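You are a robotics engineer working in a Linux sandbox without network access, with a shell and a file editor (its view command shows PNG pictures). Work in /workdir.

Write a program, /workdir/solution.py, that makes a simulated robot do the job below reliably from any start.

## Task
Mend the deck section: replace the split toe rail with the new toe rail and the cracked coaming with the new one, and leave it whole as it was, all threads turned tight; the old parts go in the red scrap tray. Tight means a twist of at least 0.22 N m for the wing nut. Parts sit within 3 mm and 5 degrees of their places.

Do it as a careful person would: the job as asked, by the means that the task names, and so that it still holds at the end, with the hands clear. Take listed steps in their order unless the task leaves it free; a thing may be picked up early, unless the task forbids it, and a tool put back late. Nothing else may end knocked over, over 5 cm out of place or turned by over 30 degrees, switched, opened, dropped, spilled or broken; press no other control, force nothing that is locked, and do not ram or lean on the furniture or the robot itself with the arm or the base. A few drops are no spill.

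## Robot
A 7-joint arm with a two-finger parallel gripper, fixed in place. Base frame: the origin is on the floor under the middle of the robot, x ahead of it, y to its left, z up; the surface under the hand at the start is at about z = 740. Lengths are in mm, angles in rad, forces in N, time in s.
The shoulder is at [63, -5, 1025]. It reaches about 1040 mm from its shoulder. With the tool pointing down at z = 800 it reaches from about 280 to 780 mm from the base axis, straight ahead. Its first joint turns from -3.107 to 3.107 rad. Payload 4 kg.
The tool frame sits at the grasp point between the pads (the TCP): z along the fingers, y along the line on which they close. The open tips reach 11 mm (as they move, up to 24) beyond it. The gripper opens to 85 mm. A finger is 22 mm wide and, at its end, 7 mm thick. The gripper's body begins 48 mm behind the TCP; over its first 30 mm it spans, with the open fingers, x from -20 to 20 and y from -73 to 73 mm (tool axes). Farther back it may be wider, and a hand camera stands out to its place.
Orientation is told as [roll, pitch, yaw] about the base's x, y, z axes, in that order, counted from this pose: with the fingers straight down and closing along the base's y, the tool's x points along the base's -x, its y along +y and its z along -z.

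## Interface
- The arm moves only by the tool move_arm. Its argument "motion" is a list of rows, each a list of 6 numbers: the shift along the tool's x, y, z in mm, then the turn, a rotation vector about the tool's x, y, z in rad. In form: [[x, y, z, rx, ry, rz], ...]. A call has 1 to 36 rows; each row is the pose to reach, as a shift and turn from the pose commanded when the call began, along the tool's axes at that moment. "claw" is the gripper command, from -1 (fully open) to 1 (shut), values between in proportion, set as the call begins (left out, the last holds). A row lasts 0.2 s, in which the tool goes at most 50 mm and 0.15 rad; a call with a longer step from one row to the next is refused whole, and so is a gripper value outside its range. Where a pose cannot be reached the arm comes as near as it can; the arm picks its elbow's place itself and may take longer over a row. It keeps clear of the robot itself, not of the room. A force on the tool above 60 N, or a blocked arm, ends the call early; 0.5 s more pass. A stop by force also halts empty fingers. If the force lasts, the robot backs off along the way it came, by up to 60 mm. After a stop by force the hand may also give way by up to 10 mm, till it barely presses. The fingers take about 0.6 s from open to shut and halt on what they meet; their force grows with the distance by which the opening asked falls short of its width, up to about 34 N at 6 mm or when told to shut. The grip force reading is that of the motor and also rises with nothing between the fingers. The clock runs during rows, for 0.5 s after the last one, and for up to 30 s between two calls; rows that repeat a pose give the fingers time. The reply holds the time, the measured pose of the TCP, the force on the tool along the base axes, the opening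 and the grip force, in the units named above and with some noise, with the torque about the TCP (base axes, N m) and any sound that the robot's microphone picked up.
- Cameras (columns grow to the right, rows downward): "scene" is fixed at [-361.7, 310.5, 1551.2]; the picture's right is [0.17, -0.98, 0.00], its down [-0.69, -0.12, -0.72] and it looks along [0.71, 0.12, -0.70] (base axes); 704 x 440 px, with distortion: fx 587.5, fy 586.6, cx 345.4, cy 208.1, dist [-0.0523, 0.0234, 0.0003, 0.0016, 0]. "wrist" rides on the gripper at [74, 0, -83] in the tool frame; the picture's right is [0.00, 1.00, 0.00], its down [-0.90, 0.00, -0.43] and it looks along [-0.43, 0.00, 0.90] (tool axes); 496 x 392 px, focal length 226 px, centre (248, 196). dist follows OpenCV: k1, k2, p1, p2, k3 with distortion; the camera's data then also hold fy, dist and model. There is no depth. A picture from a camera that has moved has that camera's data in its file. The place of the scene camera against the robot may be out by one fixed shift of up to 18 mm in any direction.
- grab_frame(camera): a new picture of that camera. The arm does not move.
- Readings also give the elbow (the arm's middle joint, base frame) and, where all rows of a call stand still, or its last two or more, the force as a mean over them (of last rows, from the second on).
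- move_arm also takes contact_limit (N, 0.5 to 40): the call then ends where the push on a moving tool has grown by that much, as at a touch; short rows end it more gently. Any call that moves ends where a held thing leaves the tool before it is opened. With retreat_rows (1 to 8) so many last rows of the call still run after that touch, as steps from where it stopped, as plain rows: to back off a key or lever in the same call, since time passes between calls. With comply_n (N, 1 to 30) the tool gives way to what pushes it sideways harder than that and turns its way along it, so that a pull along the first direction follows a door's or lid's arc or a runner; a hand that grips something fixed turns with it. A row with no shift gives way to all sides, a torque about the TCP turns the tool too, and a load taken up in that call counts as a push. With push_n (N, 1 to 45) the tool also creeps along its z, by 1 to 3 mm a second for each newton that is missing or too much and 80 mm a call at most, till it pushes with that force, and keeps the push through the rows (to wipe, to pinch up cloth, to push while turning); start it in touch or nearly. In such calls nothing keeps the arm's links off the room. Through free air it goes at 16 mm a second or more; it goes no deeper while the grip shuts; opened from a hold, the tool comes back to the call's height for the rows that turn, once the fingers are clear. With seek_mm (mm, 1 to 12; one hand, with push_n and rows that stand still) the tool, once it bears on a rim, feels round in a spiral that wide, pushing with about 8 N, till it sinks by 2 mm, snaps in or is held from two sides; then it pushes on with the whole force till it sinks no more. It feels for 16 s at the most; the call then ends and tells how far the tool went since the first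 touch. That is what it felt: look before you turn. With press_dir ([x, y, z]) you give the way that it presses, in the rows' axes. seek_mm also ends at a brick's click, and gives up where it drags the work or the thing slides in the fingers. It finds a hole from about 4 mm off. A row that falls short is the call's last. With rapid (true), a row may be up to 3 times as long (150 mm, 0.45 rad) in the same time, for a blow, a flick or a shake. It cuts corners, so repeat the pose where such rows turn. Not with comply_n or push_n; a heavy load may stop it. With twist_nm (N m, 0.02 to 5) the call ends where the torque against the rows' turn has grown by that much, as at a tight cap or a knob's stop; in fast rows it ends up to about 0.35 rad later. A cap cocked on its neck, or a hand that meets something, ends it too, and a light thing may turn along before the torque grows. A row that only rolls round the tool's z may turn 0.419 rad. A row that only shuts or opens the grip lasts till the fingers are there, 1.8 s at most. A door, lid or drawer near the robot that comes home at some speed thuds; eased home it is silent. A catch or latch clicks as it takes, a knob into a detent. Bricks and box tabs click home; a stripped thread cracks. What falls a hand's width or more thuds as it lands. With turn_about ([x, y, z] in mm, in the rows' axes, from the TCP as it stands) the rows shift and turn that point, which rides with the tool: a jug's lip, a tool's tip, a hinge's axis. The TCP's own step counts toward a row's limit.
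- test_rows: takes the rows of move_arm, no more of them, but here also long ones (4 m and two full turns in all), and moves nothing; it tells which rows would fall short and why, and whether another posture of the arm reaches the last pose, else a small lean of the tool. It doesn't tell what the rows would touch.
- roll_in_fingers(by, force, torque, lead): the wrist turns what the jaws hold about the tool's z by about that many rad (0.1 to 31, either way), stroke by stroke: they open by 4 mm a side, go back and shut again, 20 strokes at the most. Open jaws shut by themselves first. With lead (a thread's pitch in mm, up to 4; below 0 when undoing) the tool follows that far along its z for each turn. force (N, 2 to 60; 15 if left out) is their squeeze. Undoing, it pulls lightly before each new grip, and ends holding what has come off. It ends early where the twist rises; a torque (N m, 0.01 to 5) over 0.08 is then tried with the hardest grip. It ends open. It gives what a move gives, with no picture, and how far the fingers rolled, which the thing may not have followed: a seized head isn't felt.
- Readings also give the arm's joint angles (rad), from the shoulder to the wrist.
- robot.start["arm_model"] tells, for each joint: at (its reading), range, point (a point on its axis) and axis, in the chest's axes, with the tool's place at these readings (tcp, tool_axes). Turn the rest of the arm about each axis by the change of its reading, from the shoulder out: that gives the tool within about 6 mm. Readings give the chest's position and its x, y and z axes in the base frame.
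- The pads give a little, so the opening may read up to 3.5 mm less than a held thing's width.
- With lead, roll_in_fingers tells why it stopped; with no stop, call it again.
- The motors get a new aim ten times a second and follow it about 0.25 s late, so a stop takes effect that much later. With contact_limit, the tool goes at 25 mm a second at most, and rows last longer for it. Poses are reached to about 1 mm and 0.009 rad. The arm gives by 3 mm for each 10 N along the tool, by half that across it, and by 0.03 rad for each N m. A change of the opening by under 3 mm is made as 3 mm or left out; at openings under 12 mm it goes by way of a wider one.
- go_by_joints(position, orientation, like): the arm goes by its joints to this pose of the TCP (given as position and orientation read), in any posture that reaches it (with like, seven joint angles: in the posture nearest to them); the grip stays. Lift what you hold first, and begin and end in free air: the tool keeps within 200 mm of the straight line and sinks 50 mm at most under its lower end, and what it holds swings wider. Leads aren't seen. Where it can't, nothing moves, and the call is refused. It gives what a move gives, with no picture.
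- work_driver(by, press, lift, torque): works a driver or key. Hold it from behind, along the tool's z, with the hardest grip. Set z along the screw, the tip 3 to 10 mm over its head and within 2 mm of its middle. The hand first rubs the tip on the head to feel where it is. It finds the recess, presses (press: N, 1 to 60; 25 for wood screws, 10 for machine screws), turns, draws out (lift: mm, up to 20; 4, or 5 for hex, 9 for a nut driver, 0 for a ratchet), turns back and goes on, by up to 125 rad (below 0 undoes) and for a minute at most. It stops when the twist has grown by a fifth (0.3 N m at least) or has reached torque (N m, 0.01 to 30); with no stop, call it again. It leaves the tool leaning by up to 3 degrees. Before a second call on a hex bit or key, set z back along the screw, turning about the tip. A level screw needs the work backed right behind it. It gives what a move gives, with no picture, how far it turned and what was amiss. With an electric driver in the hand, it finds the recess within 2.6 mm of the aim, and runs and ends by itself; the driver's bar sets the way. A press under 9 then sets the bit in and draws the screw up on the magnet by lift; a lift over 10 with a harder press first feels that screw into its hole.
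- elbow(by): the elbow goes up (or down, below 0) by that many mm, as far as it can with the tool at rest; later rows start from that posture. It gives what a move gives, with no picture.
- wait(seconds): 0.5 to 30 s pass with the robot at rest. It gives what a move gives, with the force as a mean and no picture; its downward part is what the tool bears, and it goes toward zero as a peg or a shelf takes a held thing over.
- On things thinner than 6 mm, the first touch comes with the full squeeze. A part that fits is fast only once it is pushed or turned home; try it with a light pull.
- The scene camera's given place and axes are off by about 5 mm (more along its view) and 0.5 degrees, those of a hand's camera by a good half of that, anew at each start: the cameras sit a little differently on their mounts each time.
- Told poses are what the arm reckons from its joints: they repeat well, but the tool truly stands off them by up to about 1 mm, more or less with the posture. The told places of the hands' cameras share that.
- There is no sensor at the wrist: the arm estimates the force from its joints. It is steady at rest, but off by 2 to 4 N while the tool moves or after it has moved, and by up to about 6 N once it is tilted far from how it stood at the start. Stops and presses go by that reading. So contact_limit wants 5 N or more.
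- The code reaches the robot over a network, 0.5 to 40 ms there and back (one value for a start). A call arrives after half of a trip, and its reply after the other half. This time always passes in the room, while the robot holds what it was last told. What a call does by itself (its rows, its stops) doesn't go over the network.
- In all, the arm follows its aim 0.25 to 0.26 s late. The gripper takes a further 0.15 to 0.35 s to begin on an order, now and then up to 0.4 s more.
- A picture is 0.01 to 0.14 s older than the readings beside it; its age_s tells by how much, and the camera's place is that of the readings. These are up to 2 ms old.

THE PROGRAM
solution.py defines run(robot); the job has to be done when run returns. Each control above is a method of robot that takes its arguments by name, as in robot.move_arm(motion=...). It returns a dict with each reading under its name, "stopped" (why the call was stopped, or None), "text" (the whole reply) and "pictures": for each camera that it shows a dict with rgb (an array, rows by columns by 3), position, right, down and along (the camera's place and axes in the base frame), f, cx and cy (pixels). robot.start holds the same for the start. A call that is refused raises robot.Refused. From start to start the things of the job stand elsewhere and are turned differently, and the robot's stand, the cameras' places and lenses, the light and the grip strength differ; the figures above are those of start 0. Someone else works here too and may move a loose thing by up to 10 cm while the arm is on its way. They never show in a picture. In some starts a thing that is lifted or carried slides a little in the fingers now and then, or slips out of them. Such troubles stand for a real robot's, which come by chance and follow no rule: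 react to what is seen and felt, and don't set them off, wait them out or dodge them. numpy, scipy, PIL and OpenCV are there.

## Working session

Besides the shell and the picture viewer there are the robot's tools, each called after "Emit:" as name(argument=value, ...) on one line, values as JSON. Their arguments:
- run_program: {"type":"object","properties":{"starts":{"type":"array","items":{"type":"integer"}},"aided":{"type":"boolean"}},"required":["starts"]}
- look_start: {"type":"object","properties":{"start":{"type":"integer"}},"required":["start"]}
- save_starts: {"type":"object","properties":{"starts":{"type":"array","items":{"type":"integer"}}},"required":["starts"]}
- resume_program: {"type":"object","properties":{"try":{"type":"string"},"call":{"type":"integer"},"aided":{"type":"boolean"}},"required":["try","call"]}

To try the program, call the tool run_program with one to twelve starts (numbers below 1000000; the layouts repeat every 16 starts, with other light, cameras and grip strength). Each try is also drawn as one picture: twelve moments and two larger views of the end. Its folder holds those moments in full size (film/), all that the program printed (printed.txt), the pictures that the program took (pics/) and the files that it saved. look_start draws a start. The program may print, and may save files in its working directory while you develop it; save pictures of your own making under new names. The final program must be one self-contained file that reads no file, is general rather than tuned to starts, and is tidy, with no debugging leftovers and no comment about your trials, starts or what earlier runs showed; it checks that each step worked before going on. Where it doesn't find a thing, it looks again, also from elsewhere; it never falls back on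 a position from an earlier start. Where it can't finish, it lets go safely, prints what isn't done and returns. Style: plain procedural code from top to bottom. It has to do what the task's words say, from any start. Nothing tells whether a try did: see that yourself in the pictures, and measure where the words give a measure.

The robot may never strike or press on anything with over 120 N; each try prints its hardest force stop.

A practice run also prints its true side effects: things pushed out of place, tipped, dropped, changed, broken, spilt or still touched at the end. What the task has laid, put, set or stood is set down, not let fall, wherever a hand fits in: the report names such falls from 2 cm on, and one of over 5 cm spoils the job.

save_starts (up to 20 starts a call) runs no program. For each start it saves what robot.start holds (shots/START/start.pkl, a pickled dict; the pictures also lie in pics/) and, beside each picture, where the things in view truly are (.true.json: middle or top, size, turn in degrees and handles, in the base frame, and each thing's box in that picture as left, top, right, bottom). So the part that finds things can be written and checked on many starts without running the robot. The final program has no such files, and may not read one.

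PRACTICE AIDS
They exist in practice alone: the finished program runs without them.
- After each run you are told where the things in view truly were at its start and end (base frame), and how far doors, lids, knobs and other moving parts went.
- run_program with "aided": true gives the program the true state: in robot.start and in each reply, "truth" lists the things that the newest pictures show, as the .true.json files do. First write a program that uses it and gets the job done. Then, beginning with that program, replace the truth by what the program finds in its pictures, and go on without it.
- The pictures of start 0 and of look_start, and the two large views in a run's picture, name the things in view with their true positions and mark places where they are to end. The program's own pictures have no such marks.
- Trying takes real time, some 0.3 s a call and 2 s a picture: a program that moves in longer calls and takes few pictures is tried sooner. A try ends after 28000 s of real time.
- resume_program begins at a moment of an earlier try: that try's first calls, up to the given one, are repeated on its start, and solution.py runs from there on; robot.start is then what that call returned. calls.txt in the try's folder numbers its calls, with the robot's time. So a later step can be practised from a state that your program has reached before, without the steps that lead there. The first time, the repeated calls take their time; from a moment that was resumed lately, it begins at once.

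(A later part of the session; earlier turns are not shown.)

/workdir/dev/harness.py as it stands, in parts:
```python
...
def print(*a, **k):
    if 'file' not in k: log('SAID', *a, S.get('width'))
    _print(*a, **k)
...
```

```bash
cd /workdir && sed -n 1480,2000p solution.py
```

```text
    return 'fall short' not in S['robot'].test_rows(motion=rows_for(poses))['text']


def jutting_spots(name, jut=21.0):
    """Frames in which a flat bar juts out over the table's near edge, where the hand can take it by its faces."""
    deck, (_, width, height) = PLACES[DECK], SIZES[name]
    xs, ys = np.arange(-400, 401, 20), np.arange(-400, -100)
    bare = on_map(S['bare'], moved(deck, lattice(xs, ys, [0]))).reshape(len(xs), -1) > 0
    slope, offset = np.polyfit(xs, ys[bare.argmax(1)], 1)
    edge, spots = nudged(deck, [0, offset, TABLE + height / 2 - deck[2, 3], 0, 0, slope]), []
    for along in sorted(range(-800, 801, 20), key=abs):
        spot = nudged(edge, [along, width / 2 - jut, 0, 0, 0, 0])
        poses = [pose_at(edge_out(spot) @ tool_frame(np.array([0, 0, width / 2 + 10, 0, 0, side])))
                 for side in (0, PI)]
        if (on_map(S['bare'], moved(spot, lattice(np.arange(-100, 101, 20), [0, width / 2], [0]))).min() > 10
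                and ground(moved(spot, footprint(name, 10)), 8, [name]).max() <= TABLE
                and any(in_reach(pose) and in_reach(backed(pose, 60)) and arm_gets_to(pose) for pose in poses)):
            spots.append(spot)
    return both_ways(spots)


def stand_up(name):
    """Tips a bar that lies on its side onto its foot, or lays it out to be taken by its top; tells if it could."""
    grips = [option for option in grasps(name, (0, 20, -20)) if option[0] < 5]
    if lies_flat(name):
        plan = plan_grasp(name, grips, jutting_spots(name))
    else:
        plan = plan_grasp(name, [(cost, frame(14 * UP) @ grasp, width) for cost, grasp, width in grips],
                          tipping_spots(name))
    if plan:
        target = pick_up(name, plan)
        S['opening'] = SIZES[name][1] + 5
        set_down(target)
        if lies_flat(name):
            lay(name, False)
            PLACES[name] = S['rested'][name] = edge_out(target)
        else:
            S['fallen'].add(name)
    return bool(plan)


def supported(name, where):
    """Whether the thing would lie safely there, on the table or on something higher."""
    floor = ground(PLACES[name][None, :3, 3], 0, [name], False)[0]
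    return (np.abs(ground(moved(where, lattice([-10, 10], [-8, 8], [0])), 0, [name]) - floor).max() < 2
            and (floor > TABLE or on_map(S['bare'], moved(where, footprint(name, 14))).min() > 8))


def liftable(name, where):
    """Whether the bar could lie there, and be lifted from there by about its middle."""
    if where[2, 3] - SIZES[name][2] / 2 < TABLE + 2:
        return supported(name, where) and roomy(name, where)
    return supported(name, where) and any(hand_fits(pose_at(where @ grasp), name, width + 18, width)
                                          for cost, grasp, width in grasps(name, (0, 35, -35)) if cost < 12)


def drag(name):
    """Slides a bar to where it can be lifted, by whatever part of it the fingers get at."""
    where, points = PLACES[name], footprint(name, 6)
    floor = where[2, 3] - SIZES[name][2] / 2
    grips = [(grasp, width, width + spare) for _, grasp, width in
             sorted(grasps(name, range(-150, 151, 25)), key=lambda option: option[0]) for spare in (24, 12)
             if hand_fits(pose_at(where @ grasp), name, width + spare, width)][:40:4]
    moves = lattice(np.arange(-180, 181, 30), np.arange(-120, 121, 15), [0], [0], [0], np.arange(-3, 4) * 0.2)
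    for move in sorted(moves, key=lambda move: np.linalg.norm(move * [1, 1, 0, 0, 0, 250]))[1:] if grips else []:
        goal = nudged(where, move)
        if ground(moved(goal, points), 2, [name]).max() < floor + 4 and liftable(name, goal):
            for grasp, width, opening in grips:
                poses = path(pose_at(goal @ grasp), start=pose_at(where @ grasp), step=12, swing=0.05)
                swept = np.array([moved(tool_frame(pose) @ np.linalg.inv(grasp), points) for pose in poses])
                if (ground(swept, -1, [name]).max() < floor + 4
                        and all(hand_fits(pose, name, opening, width) for pose in poses)):
                    grip(name, grasp, width, opening)
                    go(raised(pose_at(goal @ S['grasp']), 1), step=8, contact_limit=15)
                    let_go()
                    del S['rested'][name]
                    return
    rake(name)


def rake(name):
    """Presses the shut fingertips on a low thing that they cannot get round, and wipes it into the open."""
    where = PLACES[name]
    points = moved(where, np.vstack(nut_pieces())[::3] if name in NUTS else skin(name, 14))
    floor, top = ground(where[None, :3, 3], 0, [name], False)[0], points[:, 2].max()
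    spots = moved(where, lattice([0, 40, -40, 80, -80, 120, -120], [0, 7, -7], [SIZES[name][2] / 2]))
    if name in NUTS:
        spots = [np.r_[spot[:2], top] for spot in moved(where, lattice([0], [0, 7, -7], [-4.5]))]
    presses = [hand(spot - 3 * UP - axes_of([0, 0, 0, 0, lean, yaw]) @ [-9 * np.sign(lean), 0, tip_reach(0)], yaw, lean)
               for lean in (0, 0.2, -0.2, 0.35, 0.5) for spot in spots
               for yaw in heading(PLACES[DECK][:, 0]) + np.arange(8) * PI / 4]
    presses = [pose for pose in presses if top < floor + 45 and hand_fits(pose, name, 0, 0)][:40]

    def in_the_open(shift):
        goal = frame(np.r_[where[:2, 3], floor + SIZES[name][2] / 2] + shift, turned(heading(where[:, 0])))
        if name in NUTS:
            return abs(ground(points + shift, 16, [name]) - floor).max() < 1 and supported(name, goal)
        return supported(name, goal) and any(hand_fits(pose_at(goal @ grasp), name, width + 26, width)
                                             for _, grasp, width in grasps(name, (0, 120, -120))[::5])

    for shift in sorted(lattice(*[np.arange(-120, 121, 10)] * 2, [0]), key=np.linalg.norm)[9:] if presses else []:
        if ((ground(points + np.linspace(0, 1, 12)[:, None, None] * shift, -1, [name])
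             <= ground(points, 3, [name]).clip(floor + 1)).all() and in_the_open(shift)):
            for pose in presses:
                if all(hand_fits(pose + np.r_[share * shift, 0, 0, 0], name, 0, 0) for share in (0.3, 0.6, 1)):
                    return wipe(name, pose, shift)
    raise Trouble('the fingers cannot get at the %s' % name)


def wipe(name, pose, shift):
    set_opening(0)
    travel(raised(pose, 15), 8)
    if lower(25, 8) > 16:
        lower(S['now'][2] - pose[2] + 10, 12)
    go(S['aim'] + np.r_[shift, 0, 0, 0], step=5, push_n=10, press_dir=list(-axes_of(pose)[2]))
    S['aim'] = S['now'].copy()
    go(raised(S['aim'], 30))
    set_opening(TURNING_GAP)
    PLACES[name] = frame(shift) @ PLACES[name]
    S['fallen'] |= {name} & set(BARS)
    S['rested'].pop(name, None)


def tray_spots(name):
    """Places in the tray for the part as it lies; one that lies flat is tilted up toward the rim."""
    spots = []
    for across in (36, -36, 46, -46, 20, -20, 0, 60, -60):
        tilt = 0.25 * np.sign(across) * lies_flat(name)
        spot = nudged(nudged(PLACES[TRAY], [across, 0, 0, 0, -tilt, 0]), [0, 0, 0, 0, 0, PI / 2])
        feet = moved(spot, footprint(name, 5))
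        rise = (ground(feet, 6, [name]) - feet[:, 2]).max()
        if feet[:, 2].min() + rise < TABLE + TRAY_FLOOR + 18:
            spots.append(frame(rise * UP) @ spot)
    return both_ways(sorted(spots[:2], key=lambda spot: np.linalg.norm(spot[:2, 3] - PLACES[DECK][:2, 3]))
                     + spots[2:])


def sink_onto(target, drop, limit, size):
    """Tries spots round the target until the held thing, at this height over it, sinks onto the studs."""
    name = S['held']
    for shift in PROBES:
        pose = pose_at(nudged(target, np.r_[size * shift[0], size * shift[1], 0, 0, 0, 0]) @ S['grasp'])
        go(raised(pose, drop + 5))
        lower(16, limit, step=1.5)
        if PLACES[name][2, 3] - target[2, 3] < drop - 3:
            return True
        go(raised(S['aim'], 8))
    return False


def onto_studs(target):
    """Lowers the held bar over both its studs, down to its seat, and lets go."""
    name = S['held']
    over = stud_top(name) - (target[2, 3] - SIZES[name][2] / 2)

    def height():
        return PLACES[name][2, 3] - target[2, 3]

    for _ in range(2):
        if not carry_to(target):
            raise Trouble('the %s tipped in the fingers' % name)
        if sink_onto(target, over, 14, 3.5):
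            for _ in range(2):
                if height() > 4:
                    lower(height() + 8, 14, step=5)
            if height() < min(SIZES[name][2], 20):
                let_go()
                PLACES[name] = target
                return
            go(raised(S['aim'], over + 20 - height()), step=20)
    raise Trouble('the %s does not go over its studs' % name)


# ---------------------------------------------------------------- the wing nuts

PITCH = 1.25
TIGHT = 0.6
SNUG_TURN = 0.22
TURNING_GAP = 50.0


def stroke_ends(nut, height, yaw):
    """The two hand poses, half a turn apart, between which this nut is worked: the lesser yaw first."""
    pose = hand(seat(nut)[:3, 3] + (NUT_GRIP + height) * UP, yaw)
    if wrist_twist(pose) > 0:
        pose[5] -= PI
    return pose, pose + np.r_[0, 0, 0, 0, 0, PI]


def turn_to(pose, swing=0.4, **options):
    return send(path(pose, swing=swing), **options)


def grip_nut(nut):
    set_opening(0)
    if not 12.5 < S['width'] < 19:
        raise Trouble('the fingers did not close on the %s' % nut)


def comes_loose():
    """Pulls lightly at the gripped nut until it either follows or pulls back, and tells whether it follows."""
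    pose, load = raised(S['aim'], S['now'][2] - S['aim'][2]), S['load']
    for pull in (3.2, 6.0):
        go(raised(pose, pull))
        if S['now'][2] - pose[2] > max(1.0, 0.7 * (S['load'] - load)):
            return True
        if S['load'] - load > 2.2:
            break
    go(pose)
    return False


def align_deck(nut, touches):
    """Sets the deck's frame by where the jaws, which centre themselves on a nut, have felt its stud."""
    across = np.array([axes_of(pose)[:2, 1] for pose in touches])
    along = (across * np.array(touches)[:, :2]).sum(1)
    S['felt'][nut] = np.linalg.lstsq(across, along, rcond=None)[0]
    pair = [other for other in S['felt'] if SEATS[other][1] == SEATS[nut][1]]
    deck, felt = PLACES[DECK].copy(), np.array([S['felt'][other] for other in pair])
    if len(pair) == 2:
        deck[:3, :3] = turned(heading((felt[0] - felt[1]) * SEATS[pair[0]][0]))
    deck[:2, 3] += (felt - moved(deck, [SEATS[other] for other in pair])[:, :2]).mean(0)
    if np.abs(deck - PLACES[DECK]).max() < 4:
        PLACES[DECK] = deck


def lifted_off(nut):
    """Lifts the gripped nut off its stud if it is free of the thread, and tells whether it was."""
    if PLACES[nut][2, 3] - seat(nut)[2, 3] < THREAD - 1.5 or not comes_loose():
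        return False
    S.update(held=nut, opening=44.0, sway=SWAY, grasp=tool_frame(np.array([0, 0, NUT_GRIP, 0, 0, 0])))
    S['screwed'].discard(nut)
    S['rested'].pop(nut, None)
    go(raised(S['aim'], 20), step=10)
    return True


def unscrew(nut):
    """Undoes the nut by half turns, and lifts it off its stud."""
    yaw, touches = heading(PLACES[nut][:, 0]), []
    risen = PLACES[nut][2, 3] - seat(nut)[2, 3]
    set_opening(TURNING_GAP)
    travel(raised(stroke_ends(nut, risen, yaw)[0], 30), 8)
    if lower(30, 12, step=5) > 3:
        raise Trouble('the fingers struck something at the %s' % nut)
    for stroke in range(26):
        grip_nut(nut)
        if stroke == 0 and lifted_off(nut):
            return
        start = stroke_ends(nut, risen, yaw)[0]
        risen = min(risen + PITCH / 2, THREAD)
        end = stroke_ends(nut, risen, yaw)[1]
        if stroke in (1, 2):
            touches.append(S['now'])
            turn_to((start + end) / 2)
            touches.append(S['now'])
        if not turn_to(end):
            raise Trouble('the %s does not turn' % nut)
        PLACES[nut] = frame(seat(nut)[:3, 3] + risen * UP, turned(yaw))
        if stroke == 2:
            align_deck(nut, touches + [S['now']])
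        if lifted_off(nut):
            return
        set_opening(TURNING_GAP)
        turn_to(stroke_ends(nut, risen, yaw)[0])
    raise Trouble('the %s does not come off' % nut)


def start_thread(nut, target):
    """Sets the held nut on its stud and gives it a half turn; it then has to hold against a pull."""
    for _ in range(2):
        carry_to(target)
        if S['width'] > 12.5 and sink_onto(target, STUD_SPARE, 8, 1.5):
            turn_to(S['aim'] - np.r_[0, 0, PITCH / 2, 0, 0, PI])
            if not comes_loose():
                S['held'] = None
                S['screwed'].add(nut)
                return
            go(raised(S['aim'], 25), step=10)
    raise Trouble('the %s does not take the thread' % nut)


def tighten(nut):
    """Runs the nut, which the hand is at, down by half turns until it is tight, and snugs it a little further."""
    yaw, height = heading(PLACES[DECK][:, 0]), THREAD - PITCH / 2
    for _ in range(22):
        set_opening(TURNING_GAP)
        turn_to(stroke_ends(nut, height, yaw)[1])
        grip_nut(nut)
        height = max(height - PITCH / 2, 0)
        end = stroke_ends(nut, height, yaw)[0]
        while not turn_to(end, swing=0.1 if height < 1.5 else 0.3, twist_nm=TIGHT):
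            further = S['aim'] - np.r_[0, 0, 0, 0, 0, 0.45]
            if not turn_to(further, swing=0.07, twist_nm=TIGHT - 0.1):
                PLACES[nut] = frame(seat(nut)[:3, 3] + height * UP, turned(S['aim'][5]))
                tight = height < 2.5 and 'torque' in S['stopped']
                if tight:
                    turn_to(S['aim'] - np.r_[0, 0, 0, 0, 0, SNUG_TURN], swing=0.07)
                set_opening(TURNING_GAP)
                go(raised(S['aim'], 35))
                if not tight:
                    raise Trouble('the %s stops before it is down and tight' % nut)
                return
    raise Trouble('the %s does not get tight' % nut)


# ---------------------------------------------------------------- the job

def on_table(name):
    return moved(PLACES[name], skin(name))[:, 2].max() < TABLE + SIZES[name][2] + 8


def in_tray(name):
    points = moved(np.linalg.inv(PLACES[TRAY]) @ PLACES[name], skin(name))
    return (np.abs(points[:, :2]) < SIZES[TRAY][:2] / 2 + 8).all() and points[:, 2].min() < 0


def seated(name):
    ends = lattice([-HOLE_AT, HOLE_AT], [0], [0])
    return np.abs(moved(PLACES[name], ends) - moved(facing(seat(name), PLACES[name]), ends)).max() < 4.5


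def fetch(name, targets, second_best=()):
    """Finds the thing and picks it up for one of the targets, first moving it to where that can be done."""
    for _ in range(6):
        if name not in S['screwed']:
            locate(name)
        if name in NUTS and on_stud(name):
            unscrew(name)
            return targets[0]
        grips = grasps(name) if name in BARS or upright(PLACES[name]) else []
        if on_side(name) and name not in (OLD_RAIL, OLD_COAMING):
            if stand_up(name):
                continue
        else:
            plan = plan_grasp(name, grips, targets) or plan_grasp(name, grips, second_best)
            if plan:
                return pick_up(name, plan)
        if name in NUTS:
            shift_nut(name)
            continue
        plan = plan_grasp(name, grips, both_ways(free_spots(name, PLACES[DECK][:3, 3], 6)))
        if plan:
            set_down(pick_up(name, plan))
        else:
            drag(name)
    raise Trouble('the %s does not come to lie where it can be gripped' % name)


def take_off_nut(nut):
    if nut not in S['screwed']:
        locate(nut)
    if not on_table(nut):
        strip = TRACK if nut in NUTS[:2] else CAP
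        kept = free_spots(strip, seat(strip)[:3, 3], 1)
        fetch(nut, both_ways(free_spots(nut, seat(nut)[:3, 3], 4, *kept)))
        park(seat(nut)[:3, 3], *kept)
        locate(nut)
    if not on_table(nut):
        raise Trouble('the %s is not on the table' % nut)


def take_off_strip(name):
    locate(name)
    if not on_table(name):
        set_down(fetch(name, both_ways(free_spots(name, seat(name)[:3, 3], 4))))
        locate(name)
    if not on_table(name):
        raise Trouble('the %s is not on the table' % name)


def scrap(name):
    if name in S['fallen']:
        locate(name)
    locate(TRAY)
    locate(name)
    if not in_tray(name) or (name not in S['rested'] and not on_side(name)
                             and plan_grasp(name, grasps(name), tray_spots(name))):
        target = fetch(name, tray_spots(name))
        within = np.linalg.inv(PLACES[TRAY]) @ target
        carry_to(target)
        if not (lies_flat(name) or recognise(S['view'], TRAY) or found_at(TRAY, PLACES[TRAY])):
            raise Trouble('the %s is not where it was' % TRAY)
        set_down(PLACES[TRAY] @ within)
        if lies_flat(name):
            S['fallen'].add(name)
        locate(name)
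    if not in_tray(name):
        raise Trouble('the %s is not in the tray' % name)


def fit_bar(name):
    targets = both_ways([seat(name)])
    onto_studs(fetch(name, targets[:1], targets[1:]) if name in (TRACK, CAP) else fetch(name, targets))
    locate(name)
    if not seated(name):
        raise Trouble('the %s is not on its seat' % name)


def fit_nut_on(nut):
    targets = both_ways([seat(nut)])
    fetch(nut, targets)
    start_thread(nut, max(targets, key=lambda target: pose_at(target @ S['grasp'])[5]))
    tighten(nut)


def steps():
    """The steps of the job in their order, each with the thing it deals with and the words for it."""
    for old, new, strip, nuts in ((OLD_RAIL, NEW_RAIL, TRACK, NUTS[:2]), (OLD_COAMING, NEW_COAMING, CAP, NUTS[2:])):
        yield from [(take_off_nut, nut, 'take off the %s') for nut in nuts]
        yield take_off_strip, strip, 'take off the %s'
        yield scrap, old, 'put the %s in the tray'
        yield fit_bar, new, 'fit the %s'
        yield fit_bar, strip, 'put the %s back'
        yield from [(fit_nut_on, nut, 'screw the %s on tight') for nut in nuts]
    yield from [(scrap, old, 'see that the %s is in the tray') for old in (OLD_RAIL, OLD_COAMING)]


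def back_off():
    """Frees the hand after a step went wrong; what it still holds is set down first."""
    if S['held']:
        park(S['aim'][:3])
    set_opening(max(TURNING_GAP, S['width'] + 10))
    go(drawn_in(backed(S['aim'], 50)))


def give_up():
    """Lowers what the hand may still hold until it stands, lets go of it and draws back."""
    if S['held']:
        lower(S['aim'][2] - TABLE, 8, step=5)
        let_go()
    back_off()


def attempt(action, *things, tries=10):
    """Runs the action, backing off and starting it anew after each trouble; tells whether it came through."""
    for count in range(tries):
        try:
            if count:
                back_off()
            action(*things)
            return True
        except (Trouble, S['robot'].Refused) as trouble:
            print('Trouble: %s.' % trouble)
    return False


def begin(robot):
    start = robot.start
    PLACES.clear()
    SIZES.update({name: np.array(shape, float) for name, shape in SHAPES.items()})
    S.clear()
    S.update(robot=robot, held=None, screwed=set(NUTS), fallen=set(), doubted=set(), rested={}, felt={},
             struck=[], mount=np.zeros(6), clutter=np.full(MAP_SHAPE, TABLE), table=np.zeros(MAP_SHAPE, np.uint8),
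             aim=pose_of(np.array(start['position'], float), axes_of([0, 0, 0, *start['orientation']])))
    take_readings(start)


def run(robot):
    begin(robot)
    left = list(steps())
    if attempt(survey, tries=2):
        while left and attempt(*left[0][:2]):
            del left[0]
    if left:
        attempt(give_up, tries=1)
    attempt(travel, high_pose(0.35, 0.3), tries=2)
    for _, name, words in left:
        print('Not done: %s.' % (words % name))
    if not left:
        print('The deck section is mended.')
```

```bash
cd /workdir && cp -r dev dev_bak7 && cp solution.py /tmp/final_v7.py && awk 'length>120' solution.py | wc -l && python - <<'E'
import ast,re
src=open('solution.py').read()
t=ast.parse(src)
names=[n.name for n in t.body if isinstance(n,(ast.FunctionDef,ast.ClassDef))]
for n in t.body:
    if isinstance(n,ast.Assign):
        for x in n.targets:
            for y in ast.walk(x):
                if isinstance(y,ast.Name): names.append(y.id)
print([n for n in names if len(re.findall(r'\b%s\b'%n,src))<2])
print(re.findall(r'truth|open\(|pickle|aided',src))
E
```

```text
0
[]
['open(', 'open(']
```

Emit:
run_program(starts=[166,167,168,169,170,171,172,173,174,175,176,177], aided=false)

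```text
start 166: the program ran to its end; ended at 1536 s after 846 calls; force stops 0; side effects: none; picture: runs/069_start166/film.png
truly, at the start (base frame, mm): new toe rail middle [247.0, 580.0, 759.0], turned 31.0 degrees; sheet track middle [401.0, 330.0, 825.0], turned -45.0 degrees; new coaming middle [274.0, 756.0, 782.0], turned 50.0 degrees; coaming cap middle [479.0, 408.0, 872.0], turned -45.0 degrees; wing nut middle [330.0, 401.0, 840.0], turned -45.0 degrees; wing nut middle [472.0, 260.0, 840.0], turned -45.0 degrees; wing nut middle [408.0, 479.0, 888.0], turned -45.0 degrees; wing nut middle [549.0, 337.0, 888.0], turned -45.0 degrees; split toe rail middle [401.0, 330.0, 801.0], turned -45.0 degrees; cracked coaming middle [479.0, 408.0, 824.0], turned -45.0 degrees; red scrap tray top [689.0, 173.0, 744.0], turned -45.0 degrees
truly, at the end (base frame, mm): new toe rail middle [400.0, 331.0, 801.0], turned -45.0 degrees; sheet track middle [401.0, 330.0, 825.0], turned -45.0 degrees; new coaming middle [480.0, 408.0, 824.0], turned 135.0 degrees; coaming cap middle [479.0, 408.0, 872.0], turned -45.0 degrees; wing nut middle [330.0, 401.0, 840.0], turned 79.0 degrees; wing nut middle [472.0, 260.0, 840.0], turned 82.0 degrees; wing nut middle [408.0, 479.0, 888.0], turned 74.0 degrees; wing nut middle [549.0, 337.0, 888.0], turned 93.0 degrees; split toe rail middle [665.0, 200.0, 763.0], turned -135.0 degrees; cracked coaming middle [715.0, 149.0, 786.0], turned -135.0 degrees; red scrap tray top [689.0, 173.0, 744.0], turned -45.0 degrees; red scrap tray middle [689.0, 173.0, 757.0], turned -45.0 degrees
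Trouble: the coaming cap slipped out of the fingers.
The deck section is mended.

start 167: the program ran to its end; ended at 1489 s after 822 calls; force stops 0; side effects: none; picture: runs/069_start167/film.png
truly, at the start (base frame, mm): new toe rail middle [358.0, 515.0, 759.0], turned 23.0 degrees; sheet track middle [472.0, 260.0, 825.0], turned -45.0 degrees; new coaming middle [208.0, 603.0, 782.0], turned -156.0 degrees; coaming cap middle [549.0, 337.0, 872.0], turned -45.0 degrees; wing nut middle [401.0, 330.0, 840.0], turned -45.0 degrees; wing nut middle [542.0, 189.0, 840.0], turned -45.0 degrees; wing nut middle [479.0, 408.0, 888.0], turned -45.0 degrees; wing nut middle [620.0, 267.0, 888.0], turned -45.0 degrees; split toe rail middle [472.0, 260.0, 801.0], turned -45.0 degrees; cracked coaming middle [549.0, 337.0, 824.0], turned -45.0 degrees; red scrap tray top [760.0, 103.0, 744.0], turned -45.0 degrees
truly, at the end (base frame, mm): new toe rail middle [471.0, 260.0, 801.0], turned -45.0 degrees; sheet track middle [472.0, 259.0, 825.0], turned -45.0 degrees; new coaming middle [549.0, 338.0, 824.0], turned 135.0 degrees; coaming cap middle [549.0, 338.0, 872.0], turned -45.0 degrees; wing nut middle [401.0, 330.0, 840.0], turned 86.0 degrees; wing nut middle [542.0, 189.0, 840.0], turned -98.0 degrees; wing nut middle [479.0, 408.0, 888.0], turned 79.0 degrees; wing nut middle [620.0, 267.0, 888.0], turned 86.0 degrees; split toe rail middle [736.0, 129.0, 763.0], turned 45.0 degrees; cracked coaming middle [786.0, 78.0, 786.0], turned 45.0 degrees; red scrap tray top [760.0, 103.0, 744.0], turned -45.0 degrees
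The deck section is mended.

start 168: the program ran to its end; ended at 1498 s after 820 calls; force stops 0; side effects: none; picture: runs/069_start168/film.png
truly, at the start (base frame, mm): new toe rail middle [325.0, 671.0, 759.0], turned 38.0 degrees; sheet track middle [366.0, 366.0, 825.0], turned -45.0 degrees; new coaming middle [218.0, 755.0, 782.0], turned 23.0 degrees; coaming cap middle [443.0, 443.0, 872.0], turned -45.0 degrees; wing nut middle [295.0, 436.0, 840.0], turned -45.0 degrees; wing nut middle [436.0, 295.0, 840.0], turned -45.0 degrees; wing nut middle [373.0, 514.0, 888.0], turned -45.0 degrees; wing nut middle [514.0, 373.0, 888.0], turned -45.0 degrees; split toe rail middle [366.0, 366.0, 801.0], turned -45.0 degrees; cracked coaming middle [443.0, 443.0, 824.0], turned -45.0 degrees; red scrap tray top [654.0, 209.0, 744.0], turned -45.0 degrees
truly, at the end (base frame, mm): new toe rail middle [366.0, 366.0, 801.0], turned -45.0 degrees; sheet track middle [366.0, 365.0, 825.0], turned -45.0 degrees; new coaming middle [443.0, 444.0, 824.0], turned -45.0 degrees; coaming cap middle [444.0, 443.0, 872.0], turned -45.0 degrees; wing nut middle [295.0, 436.0, 840.0], turned 80.0 degrees; wing nut middle [436.0, 295.0, 840.0], turned 82.0 degrees; wing nut middle [373.0, 514.0, 888.0], turned -98.0 degrees; wing nut middle [514.0, 373.0, 888.0], turned 75.0 degrees; split toe rail middle [629.0, 235.0, 763.0], turned -135.0 degrees; cracked coaming middle [680.0, 184.0, 786.0], turned -135.0 degrees; red scrap tray top [654.0, 209.0, 744.0], turned -45.0 degrees; red scrap tray middle [654.0, 209.0, 757.0], turned -45.0 degrees
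The deck section is mended.

start 169: the program ran to its end; ended at 1516 s after 804 calls; force stops 0; side effects: none; picture: runs/069_start169/film.png
truly, at the start (base frame, mm): new toe rail middle [406.0, 532.0, 759.0], turned 44.0 degrees; sheet track middle [507.0, 295.0, 825.0], turned -45.0 degrees; new coaming middle [350.0, 617.0, 782.0], turned -135.0 degrees; coaming cap middle [585.0, 373.0, 872.0], turned -45.0 degrees; wing nut middle [436.0, 366.0, 840.0], turned -45.0 degrees; wing nut middle [578.0, 224.0, 840.0], turned -45.0 degrees; wing nut middle [514.0, 443.0, 888.0], turned -45.0 degrees; wing nut middle [655.0, 302.0, 888.0], turned -45.0 degrees; split toe rail middle [507.0, 295.0, 801.0], turned -45.0 degrees; cracked coaming middle [585.0, 373.0, 824.0], turned -45.0 degrees; red scrap tray top [795.0, 138.0, 744.0], turned -45.0 degrees
truly, at the end (base frame, mm): new toe rail middle [506.0, 295.0, 801.0], turned -45.0 degrees; sheet track middle [507.0, 295.0, 825.0], turned -45.0 degrees; new coaming middle [584.0, 374.0, 824.0], turned 135.0 degrees; coaming cap middle [585.0, 373.0, 872.0], turned -45.0 degrees; wing nut middle [436.0, 366.0, 840.0], turned -95.0 degrees; wing nut middle [578.0, 224.0, 840.0], turned 87.0 degrees; wing nut middle [514.0, 443.0, 888.0], turned -93.0 degrees; wing nut middle [655.0, 302.0, 888.0], turned -98.0 degrees; split toe rail middle [771.0, 163.0, 763.0], turned 45.0 degrees; cracked coaming middle [822.0, 113.0, 786.0], turned 45.0 degrees; red scrap tray top [796.0, 138.0, 744.0], turned -45.0 degrees
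The deck section is mended.

start 170: the program ran to its end; ended at 1541 s after 836 calls; force stops 0; side effects: none; picture: runs/069_start170/film.png
truly, at the start (base frame, mm): new toe rail middle [200.0, 607.0, 759.0], turned 55.0 degrees; sheet track middle [330.0, 401.0, 825.0], turned -45.0 degrees; new coaming middle [175.0, 765.0, 782.0], turned 54.0 degrees; coaming cap middle [408.0, 479.0, 872.0], turned -45.0 degrees; wing nut middle [260.0, 472.0, 840.0], turned -45.0 degrees; wing nut middle [401.0, 330.0, 840.0], turned -45.0 degrees; wing nut middle [337.0, 549.0, 888.0], turned -45.0 degrees; wing nut middle [479.0, 408.0, 888.0], turned -45.0 degrees; split toe rail middle [330.0, 401.0, 801.0], turned -45.0 degrees; cracked coaming middle [408.0, 479.0, 824.0], turned -45.0 degrees; red scrap tray top [619.0, 244.0, 744.0], turned -45.0 degrees
truly, at the end (base frame, mm): new toe rail middle [331.0, 401.0, 801.0], turned 135.0 degrees; sheet track middle [331.0, 400.0, 825.0], turned -45.0 degrees; new coaming middle [409.0, 478.0, 824.0], turned 135.0 degrees; coaming cap middle [409.0, 478.0, 872.0], turned -45.0 degrees; wing nut middle [260.0, 472.0, 840.0], turned -97.0 degrees; wing nut middle [401.0, 330.0, 840.0], turned -95.0 degrees; wing nut middle [337.0, 549.0, 888.0], turned 87.0 degrees; wing nut middle [479.0, 408.0, 888.0], turned -94.0 degrees; split toe rail middle [593.0, 269.0, 763.0], turned -135.0 degrees; cracked coaming middle [643.0, 218.0, 786.0], turned -135.0 degrees; red scrap tray top [619.0, 244.0, 744.0], turned -45.0 degrees; red scrap tray middle [619.0, 244.0, 757.0], turned -45.0 degrees
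The deck section is mended.

start 171: the program ran to its end; ended at 1524 s after 826 calls; force stops 0; side effects: none; picture: runs/069_start171/film.png
truly, at the start (base frame, mm): new toe rail middle [371.0, 610.0, 759.0], turned 37.0 degrees; sheet track middle [436.0, 366.0, 825.0], turned -45.0 degrees; new coaming middle [221.0, 778.0, 782.0], turned -72.0 degrees; coaming cap middle [514.0, 443.0, 872.0], turned -45.0 degrees; wing nut middle [366.0, 436.0, 840.0], turned -45.0 degrees; wing nut middle [507.0, 295.0, 840.0], turned -45.0 degrees; wing nut middle [443.0, 514.0, 888.0], turned -45.0 degrees; wing nut middle [585.0, 373.0, 888.0], turned -45.0 degrees; split toe rail middle [436.0, 366.0, 801.0], turned -45.0 degrees; cracked coaming middle [514.0, 443.0, 824.0], turned -45.0 degrees; red scrap tray top [725.0, 209.0, 744.0], turned -45.0 degrees
truly, at the end (base frame, mm): new toe rail middle [437.0, 366.0, 801.0], turned -45.0 degrees; sheet track middle [436.0, 366.0, 825.0], turned -45.0 degrees; new coaming middle [515.0, 443.0, 824.0], turned -45.0 degrees; coaming cap middle [514.0, 444.0, 872.0], turned -45.0 degrees; wing nut middle [366.0, 436.0, 840.0], turned 83.0 degrees; wing nut middle [507.0, 295.0, 840.0], turned -102.0 degrees; wing nut middle [443.0, 514.0, 888.0], turned 80.0 degrees; wing nut middle [585.0, 373.0, 888.0], turned 85.0 degrees; split toe rail middle [699.0, 234.0, 763.0], turned -135.0 degrees; cracked coaming middle [750.0, 184.0, 786.0], turned -135.0 degrees; red scrap tray top [725.0, 209.0, 744.0], turned -45.0 degrees; red scrap tray middle [725.0, 209.0, 757.0], turned -45.0 degrees
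The deck section is mended.

start 172: the program ran to its end; ended at 1562 s after 864 calls; force stops 0; side effects: none; picture: runs/069_start172/film.png
truly, at the start (base frame, mm): new toe rail middle [373.0, 539.0, 759.0], turned 50.0 degrees; sheet track middle [401.0, 260.0, 825.0], turned -45.0 degrees; new coaming middle [231.0, 674.0, 782.0], turned -174.0 degrees; coaming cap middle [479.0, 337.0, 872.0], turned -45.0 degrees; wing nut middle [330.0, 330.0, 840.0], turned -45.0 degrees; wing nut middle [472.0, 189.0, 840.0], turned -45.0 degrees; wing nut middle [408.0, 408.0, 888.0], turned -45.0 degrees; wing nut middle [549.0, 267.0, 888.0], turned -45.0 degrees; split toe rail middle [401.0, 260.0, 801.0], turned -45.0 degrees; cracked coaming middle [479.0, 337.0, 824.0], turned -45.0 degrees; red scrap tray top [689.0, 103.0, 744.0], turned -45.0 degrees; red scrap tray middle [689.0, 103.0, 757.0], turned -45.0 degrees
truly, at the end (base frame, mm): new toe rail middle [400.0, 260.0, 801.0], turned -45.0 degrees; sheet track middle [400.0, 260.0, 825.0], turned -45.0 degrees; new coaming middle [478.0, 338.0, 824.0], turned 135.0 degrees; coaming cap middle [478.0, 338.0, 872.0], turned -45.0 degrees; wing nut middle [330.0, 330.0, 840.0], turned 74.0 degrees; wing nut middle [472.0, 189.0, 840.0], turned -98.0 degrees; wing nut middle [408.0, 408.0, 888.0], turned 77.0 degrees; wing nut middle [549.0, 267.0, 888.0], turned -101.0 degrees; split toe rail middle [665.0, 129.0, 763.0], turned 45.0 degrees; cracked coaming middle [715.0, 77.0, 786.0], turned -135.0 degrees; red scrap tray top [689.0, 103.0, 744.0], turned -45.0 degrees; red scrap tray middle [689.0, 103.0, 757.0], turned -45.0 degrees
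Trouble: the split toe rail slipped out of the fingers.
The deck section is mended.

start 173: the program ran to its end; ended at 1580 s after 871 calls; force stops 0; side effects: none; picture: runs/069_start173/film.png
truly, at the start (base frame, mm): new toe rail middle [336.0, 603.0, 759.0], turned -136.0 degrees; sheet track middle [401.0, 330.0, 825.0], turned -45.0 degrees; new coaming middle [246.0, 697.0, 782.0], turned 61.0 degrees; coaming cap middle [479.0, 408.0, 872.0], turned -45.0 degrees; wing nut middle [330.0, 401.0, 840.0], turned -45.0 degrees; wing nut middle [472.0, 260.0, 840.0], turned -45.0 degrees; wing nut middle [408.0, 479.0, 888.0], turned -45.0 degrees; wing nut middle [549.0, 337.0, 888.0], turned -45.0 degrees; split toe rail middle [401.0, 330.0, 801.0], turned -45.0 degrees; cracked coaming middle [479.0, 408.0, 824.0], turned -45.0 degrees; red scrap tray top [689.0, 173.0, 744.0], turned -45.0 degrees
truly, at the end (base frame, mm): new toe rail middle [400.0, 331.0, 801.0], turned 135.0 degrees; sheet track middle [401.0, 331.0, 825.0], turned -45.0 degrees; new coaming middle [479.0, 408.0, 824.0], turned 135.0 degrees; coaming cap middle [480.0, 408.0, 872.0], turned -45.0 degrees; wing nut middle [330.0, 401.0, 840.0], turned 74.0 degrees; wing nut middle [472.0, 260.0, 840.0], turned 86.0 degrees; wing nut middle [408.0, 479.0, 888.0], turned 75.0 degrees; wing nut middle [549.0, 337.0, 888.0], turned 87.0 degrees; split toe rail middle [664.0, 198.0, 763.0], turned -135.0 degrees; cracked coaming middle [714.0, 148.0, 786.0], turned -135.0 degrees; red scrap tray top [689.0, 173.0, 744.0], turned -45.0 degrees; red scrap tray middle [689.0, 173.0, 757.0], turned -45.0 degrees
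Trouble: the coaming cap is not where it seemed to be.
The deck section is mended.

start 174: the program ran to its end; ended at 1756 s after 964 calls; force stops 0; side effects: none; picture: runs/069_start174/film.png
truly, at the start (base frame, mm): new toe rail middle [368.0, 573.0, 759.0], turned 55.0 degrees; sheet track middle [472.0, 260.0, 825.0], turned -45.0 degrees; new coaming middle [248.0, 620.0, 782.0], turned 41.0 degrees; coaming cap middle [549.0, 337.0, 872.0], turned -45.0 degrees; wing nut middle [401.0, 330.0, 840.0], turned -45.0 degrees; wing nut middle [542.0, 189.0, 840.0], turned -45.0 degrees; wing nut middle [479.0, 408.0, 888.0], turned -45.0 degrees; wing nut middle [620.0, 267.0, 888.0], turned -45.0 degrees; split toe rail middle [472.0, 260.0, 801.0], turned -45.0 degrees; cracked coaming middle [549.0, 337.0, 824.0], turned -45.0 degrees; red scrap tray top [760.0, 103.0, 744.0], turned -45.0 degrees
truly, at the end (base frame, mm): new toe rail middle [472.0, 260.0, 801.0], turned 135.0 degrees; sheet track middle [471.0, 260.0, 825.0], turned -45.0 degrees; new coaming middle [549.0, 338.0, 824.0], turned -45.0 degrees; coaming cap middle [550.0, 338.0, 872.0], turned -45.0 degrees; wing nut middle [401.0, 330.0, 840.0], turned 79.0 degrees; wing nut middle [542.0, 189.0, 840.0], turned -102.0 degrees; wing nut middle [479.0, 408.0, 888.0], turned 84.0 degrees; wing nut middle [620.0, 267.0, 888.0], turned 88.0 degrees; split toe rail middle [735.0, 127.0, 763.0], turned 45.0 degrees; cracked coaming middle [786.0, 78.0, 786.0], turned 45.0 degrees; red scrap tray top [760.0, 103.0, 744.0], turned -45.0 degrees
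Trouble: the wing nut 2 slipped out of the fingers.
Trouble: the wing nut 2 slipped out of the fingers.
Trouble: the wing nut 2 is not where it seemed to be.
The deck section is mended.

start 175: the program ran to its end; ended at 1534 s after 831 calls; force stops 0; side effects: none; picture: runs/069_start175/film.png
truly, at the start (base frame, mm): new toe rail middle [636.0, 208.0, 759.0], turned 2.0 degrees; sheet track middle [567.0, 0.0, 825.0], turned -90.0 degrees; new coaming middle [633.0, 377.0, 782.0], turned -18.0 degrees; coaming cap middle [677.0, 0.0, 872.0], turned -90.0 degrees; wing nut middle [567.0, 100.0, 840.0], turned -90.0 degrees; wing nut middle [567.0, -100.0, 840.0], turned -90.0 degrees; wing nut middle [677.0, 100.0, 888.0], turned -90.0 degrees; wing nut middle [677.0, -100.0, 888.0], turned -90.0 degrees; split toe rail middle [567.0, 0.0, 801.0], turned -90.0 degrees; cracked coaming middle [677.0, 0.0, 824.0], turned -90.0 degrees; red scrap tray top [660.0, -315.0, 744.0], turned -90.0 degrees
truly, at the end (base frame, mm): new toe rail middle [568.0, 0.0, 801.0], turned 90.0 degrees; sheet track middle [567.0, 1.0, 825.0], turned -90.0 degrees; new coaming middle [677.0, 1.0, 824.0], turned -90.0 degrees; coaming cap middle [677.0, -1.0, 872.0], turned -90.0 degrees; wing nut middle [567.0, 100.0, 840.0], turned 34.0 degrees; wing nut middle [567.0, -100.0, 840.0], turned 41.0 degrees; wing nut middle [677.0, 100.0, 888.0], turned 35.0 degrees; wing nut middle [677.0, -100.0, 888.0], turned 40.0 degrees; split toe rail middle [661.0, -279.0, 763.0], turned -180.0 degrees; cracked coaming middle [660.0, -351.0, 786.0], turned -180.0 degrees; red scrap tray top [660.0, -315.0, 744.0], turned -90.0 degrees
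Trouble: the new toe rail is not where it seemed to be.
The deck section is mended.

start 176: the program ran to its end; ended at 1480 s after 823 calls; force stops 0; side effects: none; picture: runs/069_start176/film.png
truly, at the start (base frame, mm): new toe rail middle [205.0, 627.0, 759.0], turned 49.0 degrees; sheet track middle [295.0, 366.0, 825.0], turned -45.0 degrees; new coaming middle [156.0, 725.0, 782.0], turned 32.0 degrees; coaming cap middle [373.0, 443.0, 872.0], turned -45.0 degrees; wing nut middle [224.0, 436.0, 840.0], turned -45.0 degrees; wing nut middle [366.0, 295.0, 840.0], turned -45.0 degrees; wing nut middle [302.0, 514.0, 888.0], turned -45.0 degrees; wing nut middle [443.0, 373.0, 888.0], turned -45.0 degrees; split toe rail middle [295.0, 366.0, 801.0], turned -45.0 degrees; cracked coaming middle [373.0, 443.0, 824.0], turned -45.0 degrees; red scrap tray top [583.0, 209.0, 744.0], turned -45.0 degrees
truly, at the end (base frame, mm): new toe rail middle [295.0, 365.0, 801.0], turned 135.0 degrees; sheet track middle [296.0, 365.0, 825.0], turned -45.0 degrees; new coaming middle [372.0, 444.0, 824.0], turned -45.0 degrees; coaming cap middle [373.0, 444.0, 872.0], turned -45.0 degrees; wing nut middle [224.0, 436.0, 840.0], turned 83.0 degrees; wing nut middle [366.0, 295.0, 840.0], turned 85.0 degrees; wing nut middle [302.0, 514.0, 888.0], turned 81.0 degrees; wing nut middle [443.0, 373.0, 888.0], turned 79.0 degrees; split toe rail middle [558.0, 234.0, 763.0], turned -135.0 degrees; cracked coaming middle [610.0, 183.0, 786.0], turned -134.0 degrees; red scrap tray top [583.0, 209.0, 744.0], turned -45.0 degrees; red scrap tray middle [583.0, 209.0, 757.0], turned -45.0 degrees
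The deck section is mended.

start 177: the program ran to its end; ended at 1559 s after 877 calls; force stops 0; side effects: none; picture: runs/069_start177/film.png
truly, at the start (base frame, mm): new toe rail middle [271.0, 483.0, 759.0], turned 47.0 degrees; sheet track middle [401.0, 260.0, 825.0], turned -45.0 degrees; new coaming middle [276.0, 670.0, 782.0], turned 67.0 degrees; coaming cap middle [479.0, 337.0, 872.0], turned -45.0 degrees; wing nut middle [330.0, 330.0, 840.0], turned -45.0 degrees; wing nut middle [472.0, 189.0, 840.0], turned -45.0 degrees; wing nut middle [408.0, 408.0, 888.0], turned -45.0 degrees; wing nut middle [549.0, 267.0, 888.0], turned -45.0 degrees; split toe rail middle [401.0, 260.0, 801.0], turned -45.0 degrees; cracked coaming middle [479.0, 337.0, 824.0], turned -45.0 degrees; red scrap tray top [689.0, 103.0, 744.0], turned -45.0 degrees; red scrap tray middle [689.0, 103.0, 757.0], turned -45.0 degrees
truly, at the end (base frame, mm): new toe rail middle [401.0, 260.0, 801.0], turned -45.0 degrees; sheet track middle [401.0, 260.0, 825.0], turned -45.0 degrees; new coaming middle [480.0, 337.0, 824.0], turned 135.0 degrees; coaming cap middle [478.0, 337.0, 872.0], turned -45.0 degrees; wing nut middle [330.0, 330.0, 840.0], turned 83.0 degrees; wing nut middle [472.0, 189.0, 840.0], turned -102.0 degrees; wing nut middle [408.0, 408.0, 888.0], turned 83.0 degrees; wing nut middle [549.0, 267.0, 888.0], turned -96.0 degrees; split toe rail middle [664.0, 128.0, 763.0], turned 46.0 degrees; cracked coaming middle [714.0, 77.0, 786.0], turned -135.0 degrees; red scrap tray top [689.0, 103.0, 744.0], turned -45.0 degrees; red scrap tray middle [689.0, 103.0, 757.0], turned -45.0 degrees
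Trouble: the wing nut 2 slipped out of the fingers.
Trouble: the wing nut 3 slipped out of the fingers.
The deck section is mended.
```

View /workdir/runs/069_start166/film.png

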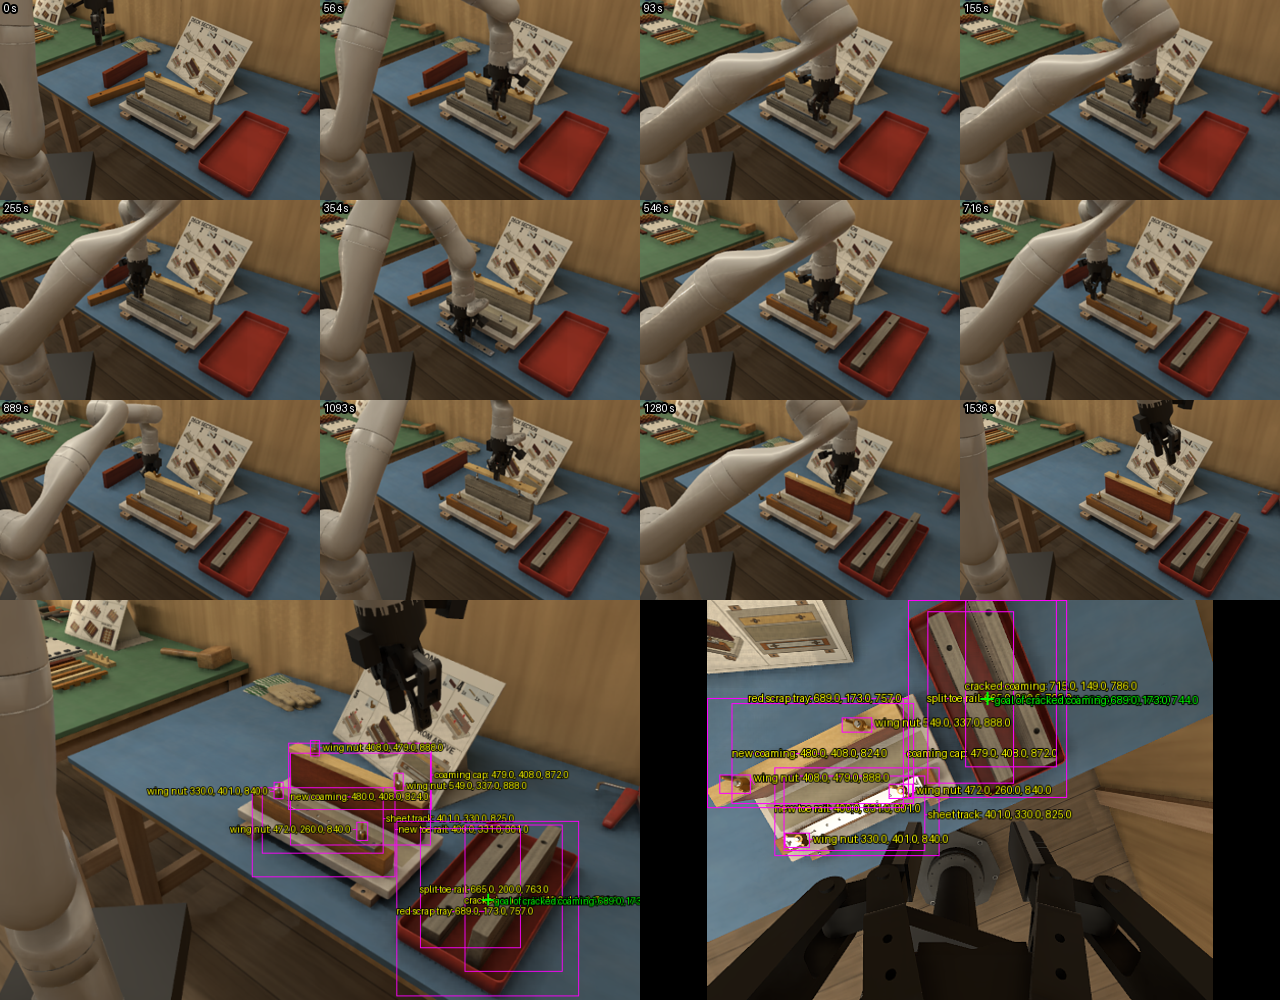

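View /workdir/runs/069_start174/film.png

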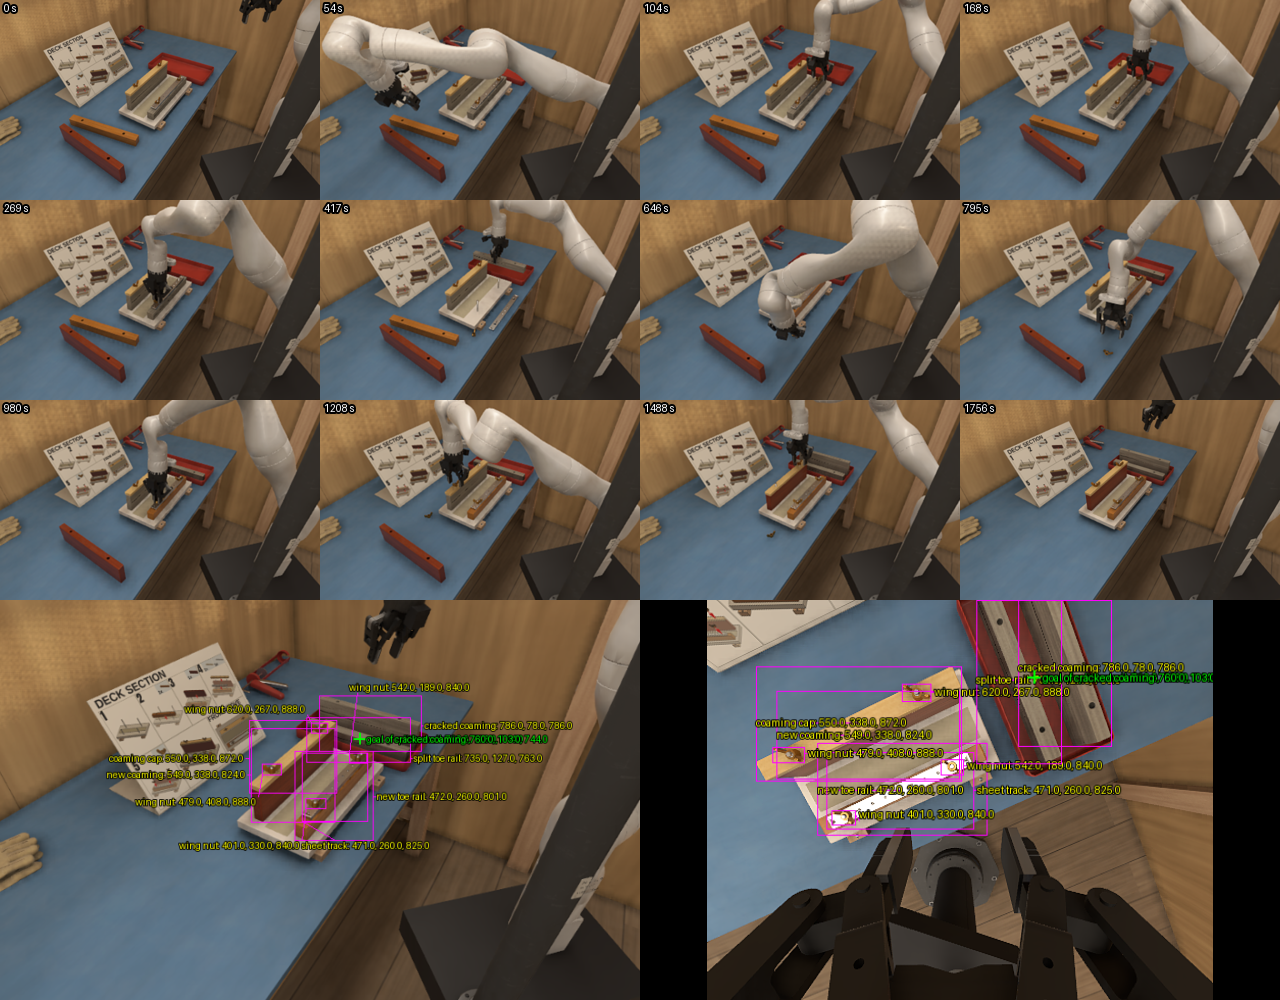

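```bash
cd /workdir && for s in 166 172 174 177; do echo == $s; grep -n -i -E "left the tool|thud|crack|sound" runs/069_start$s/calls.txt | cut -c1-260 | head; done; head -5 runs/069_start166/calls.txt | cut -c1-200
```

```text
== 166
== 172
== 174
== 177
1 6.3 s go_by_joints
2 7.7 s move_arm
3 8.4 s move_arm
4 8.4 s grab_frame
5 11.1 s move_arm
```

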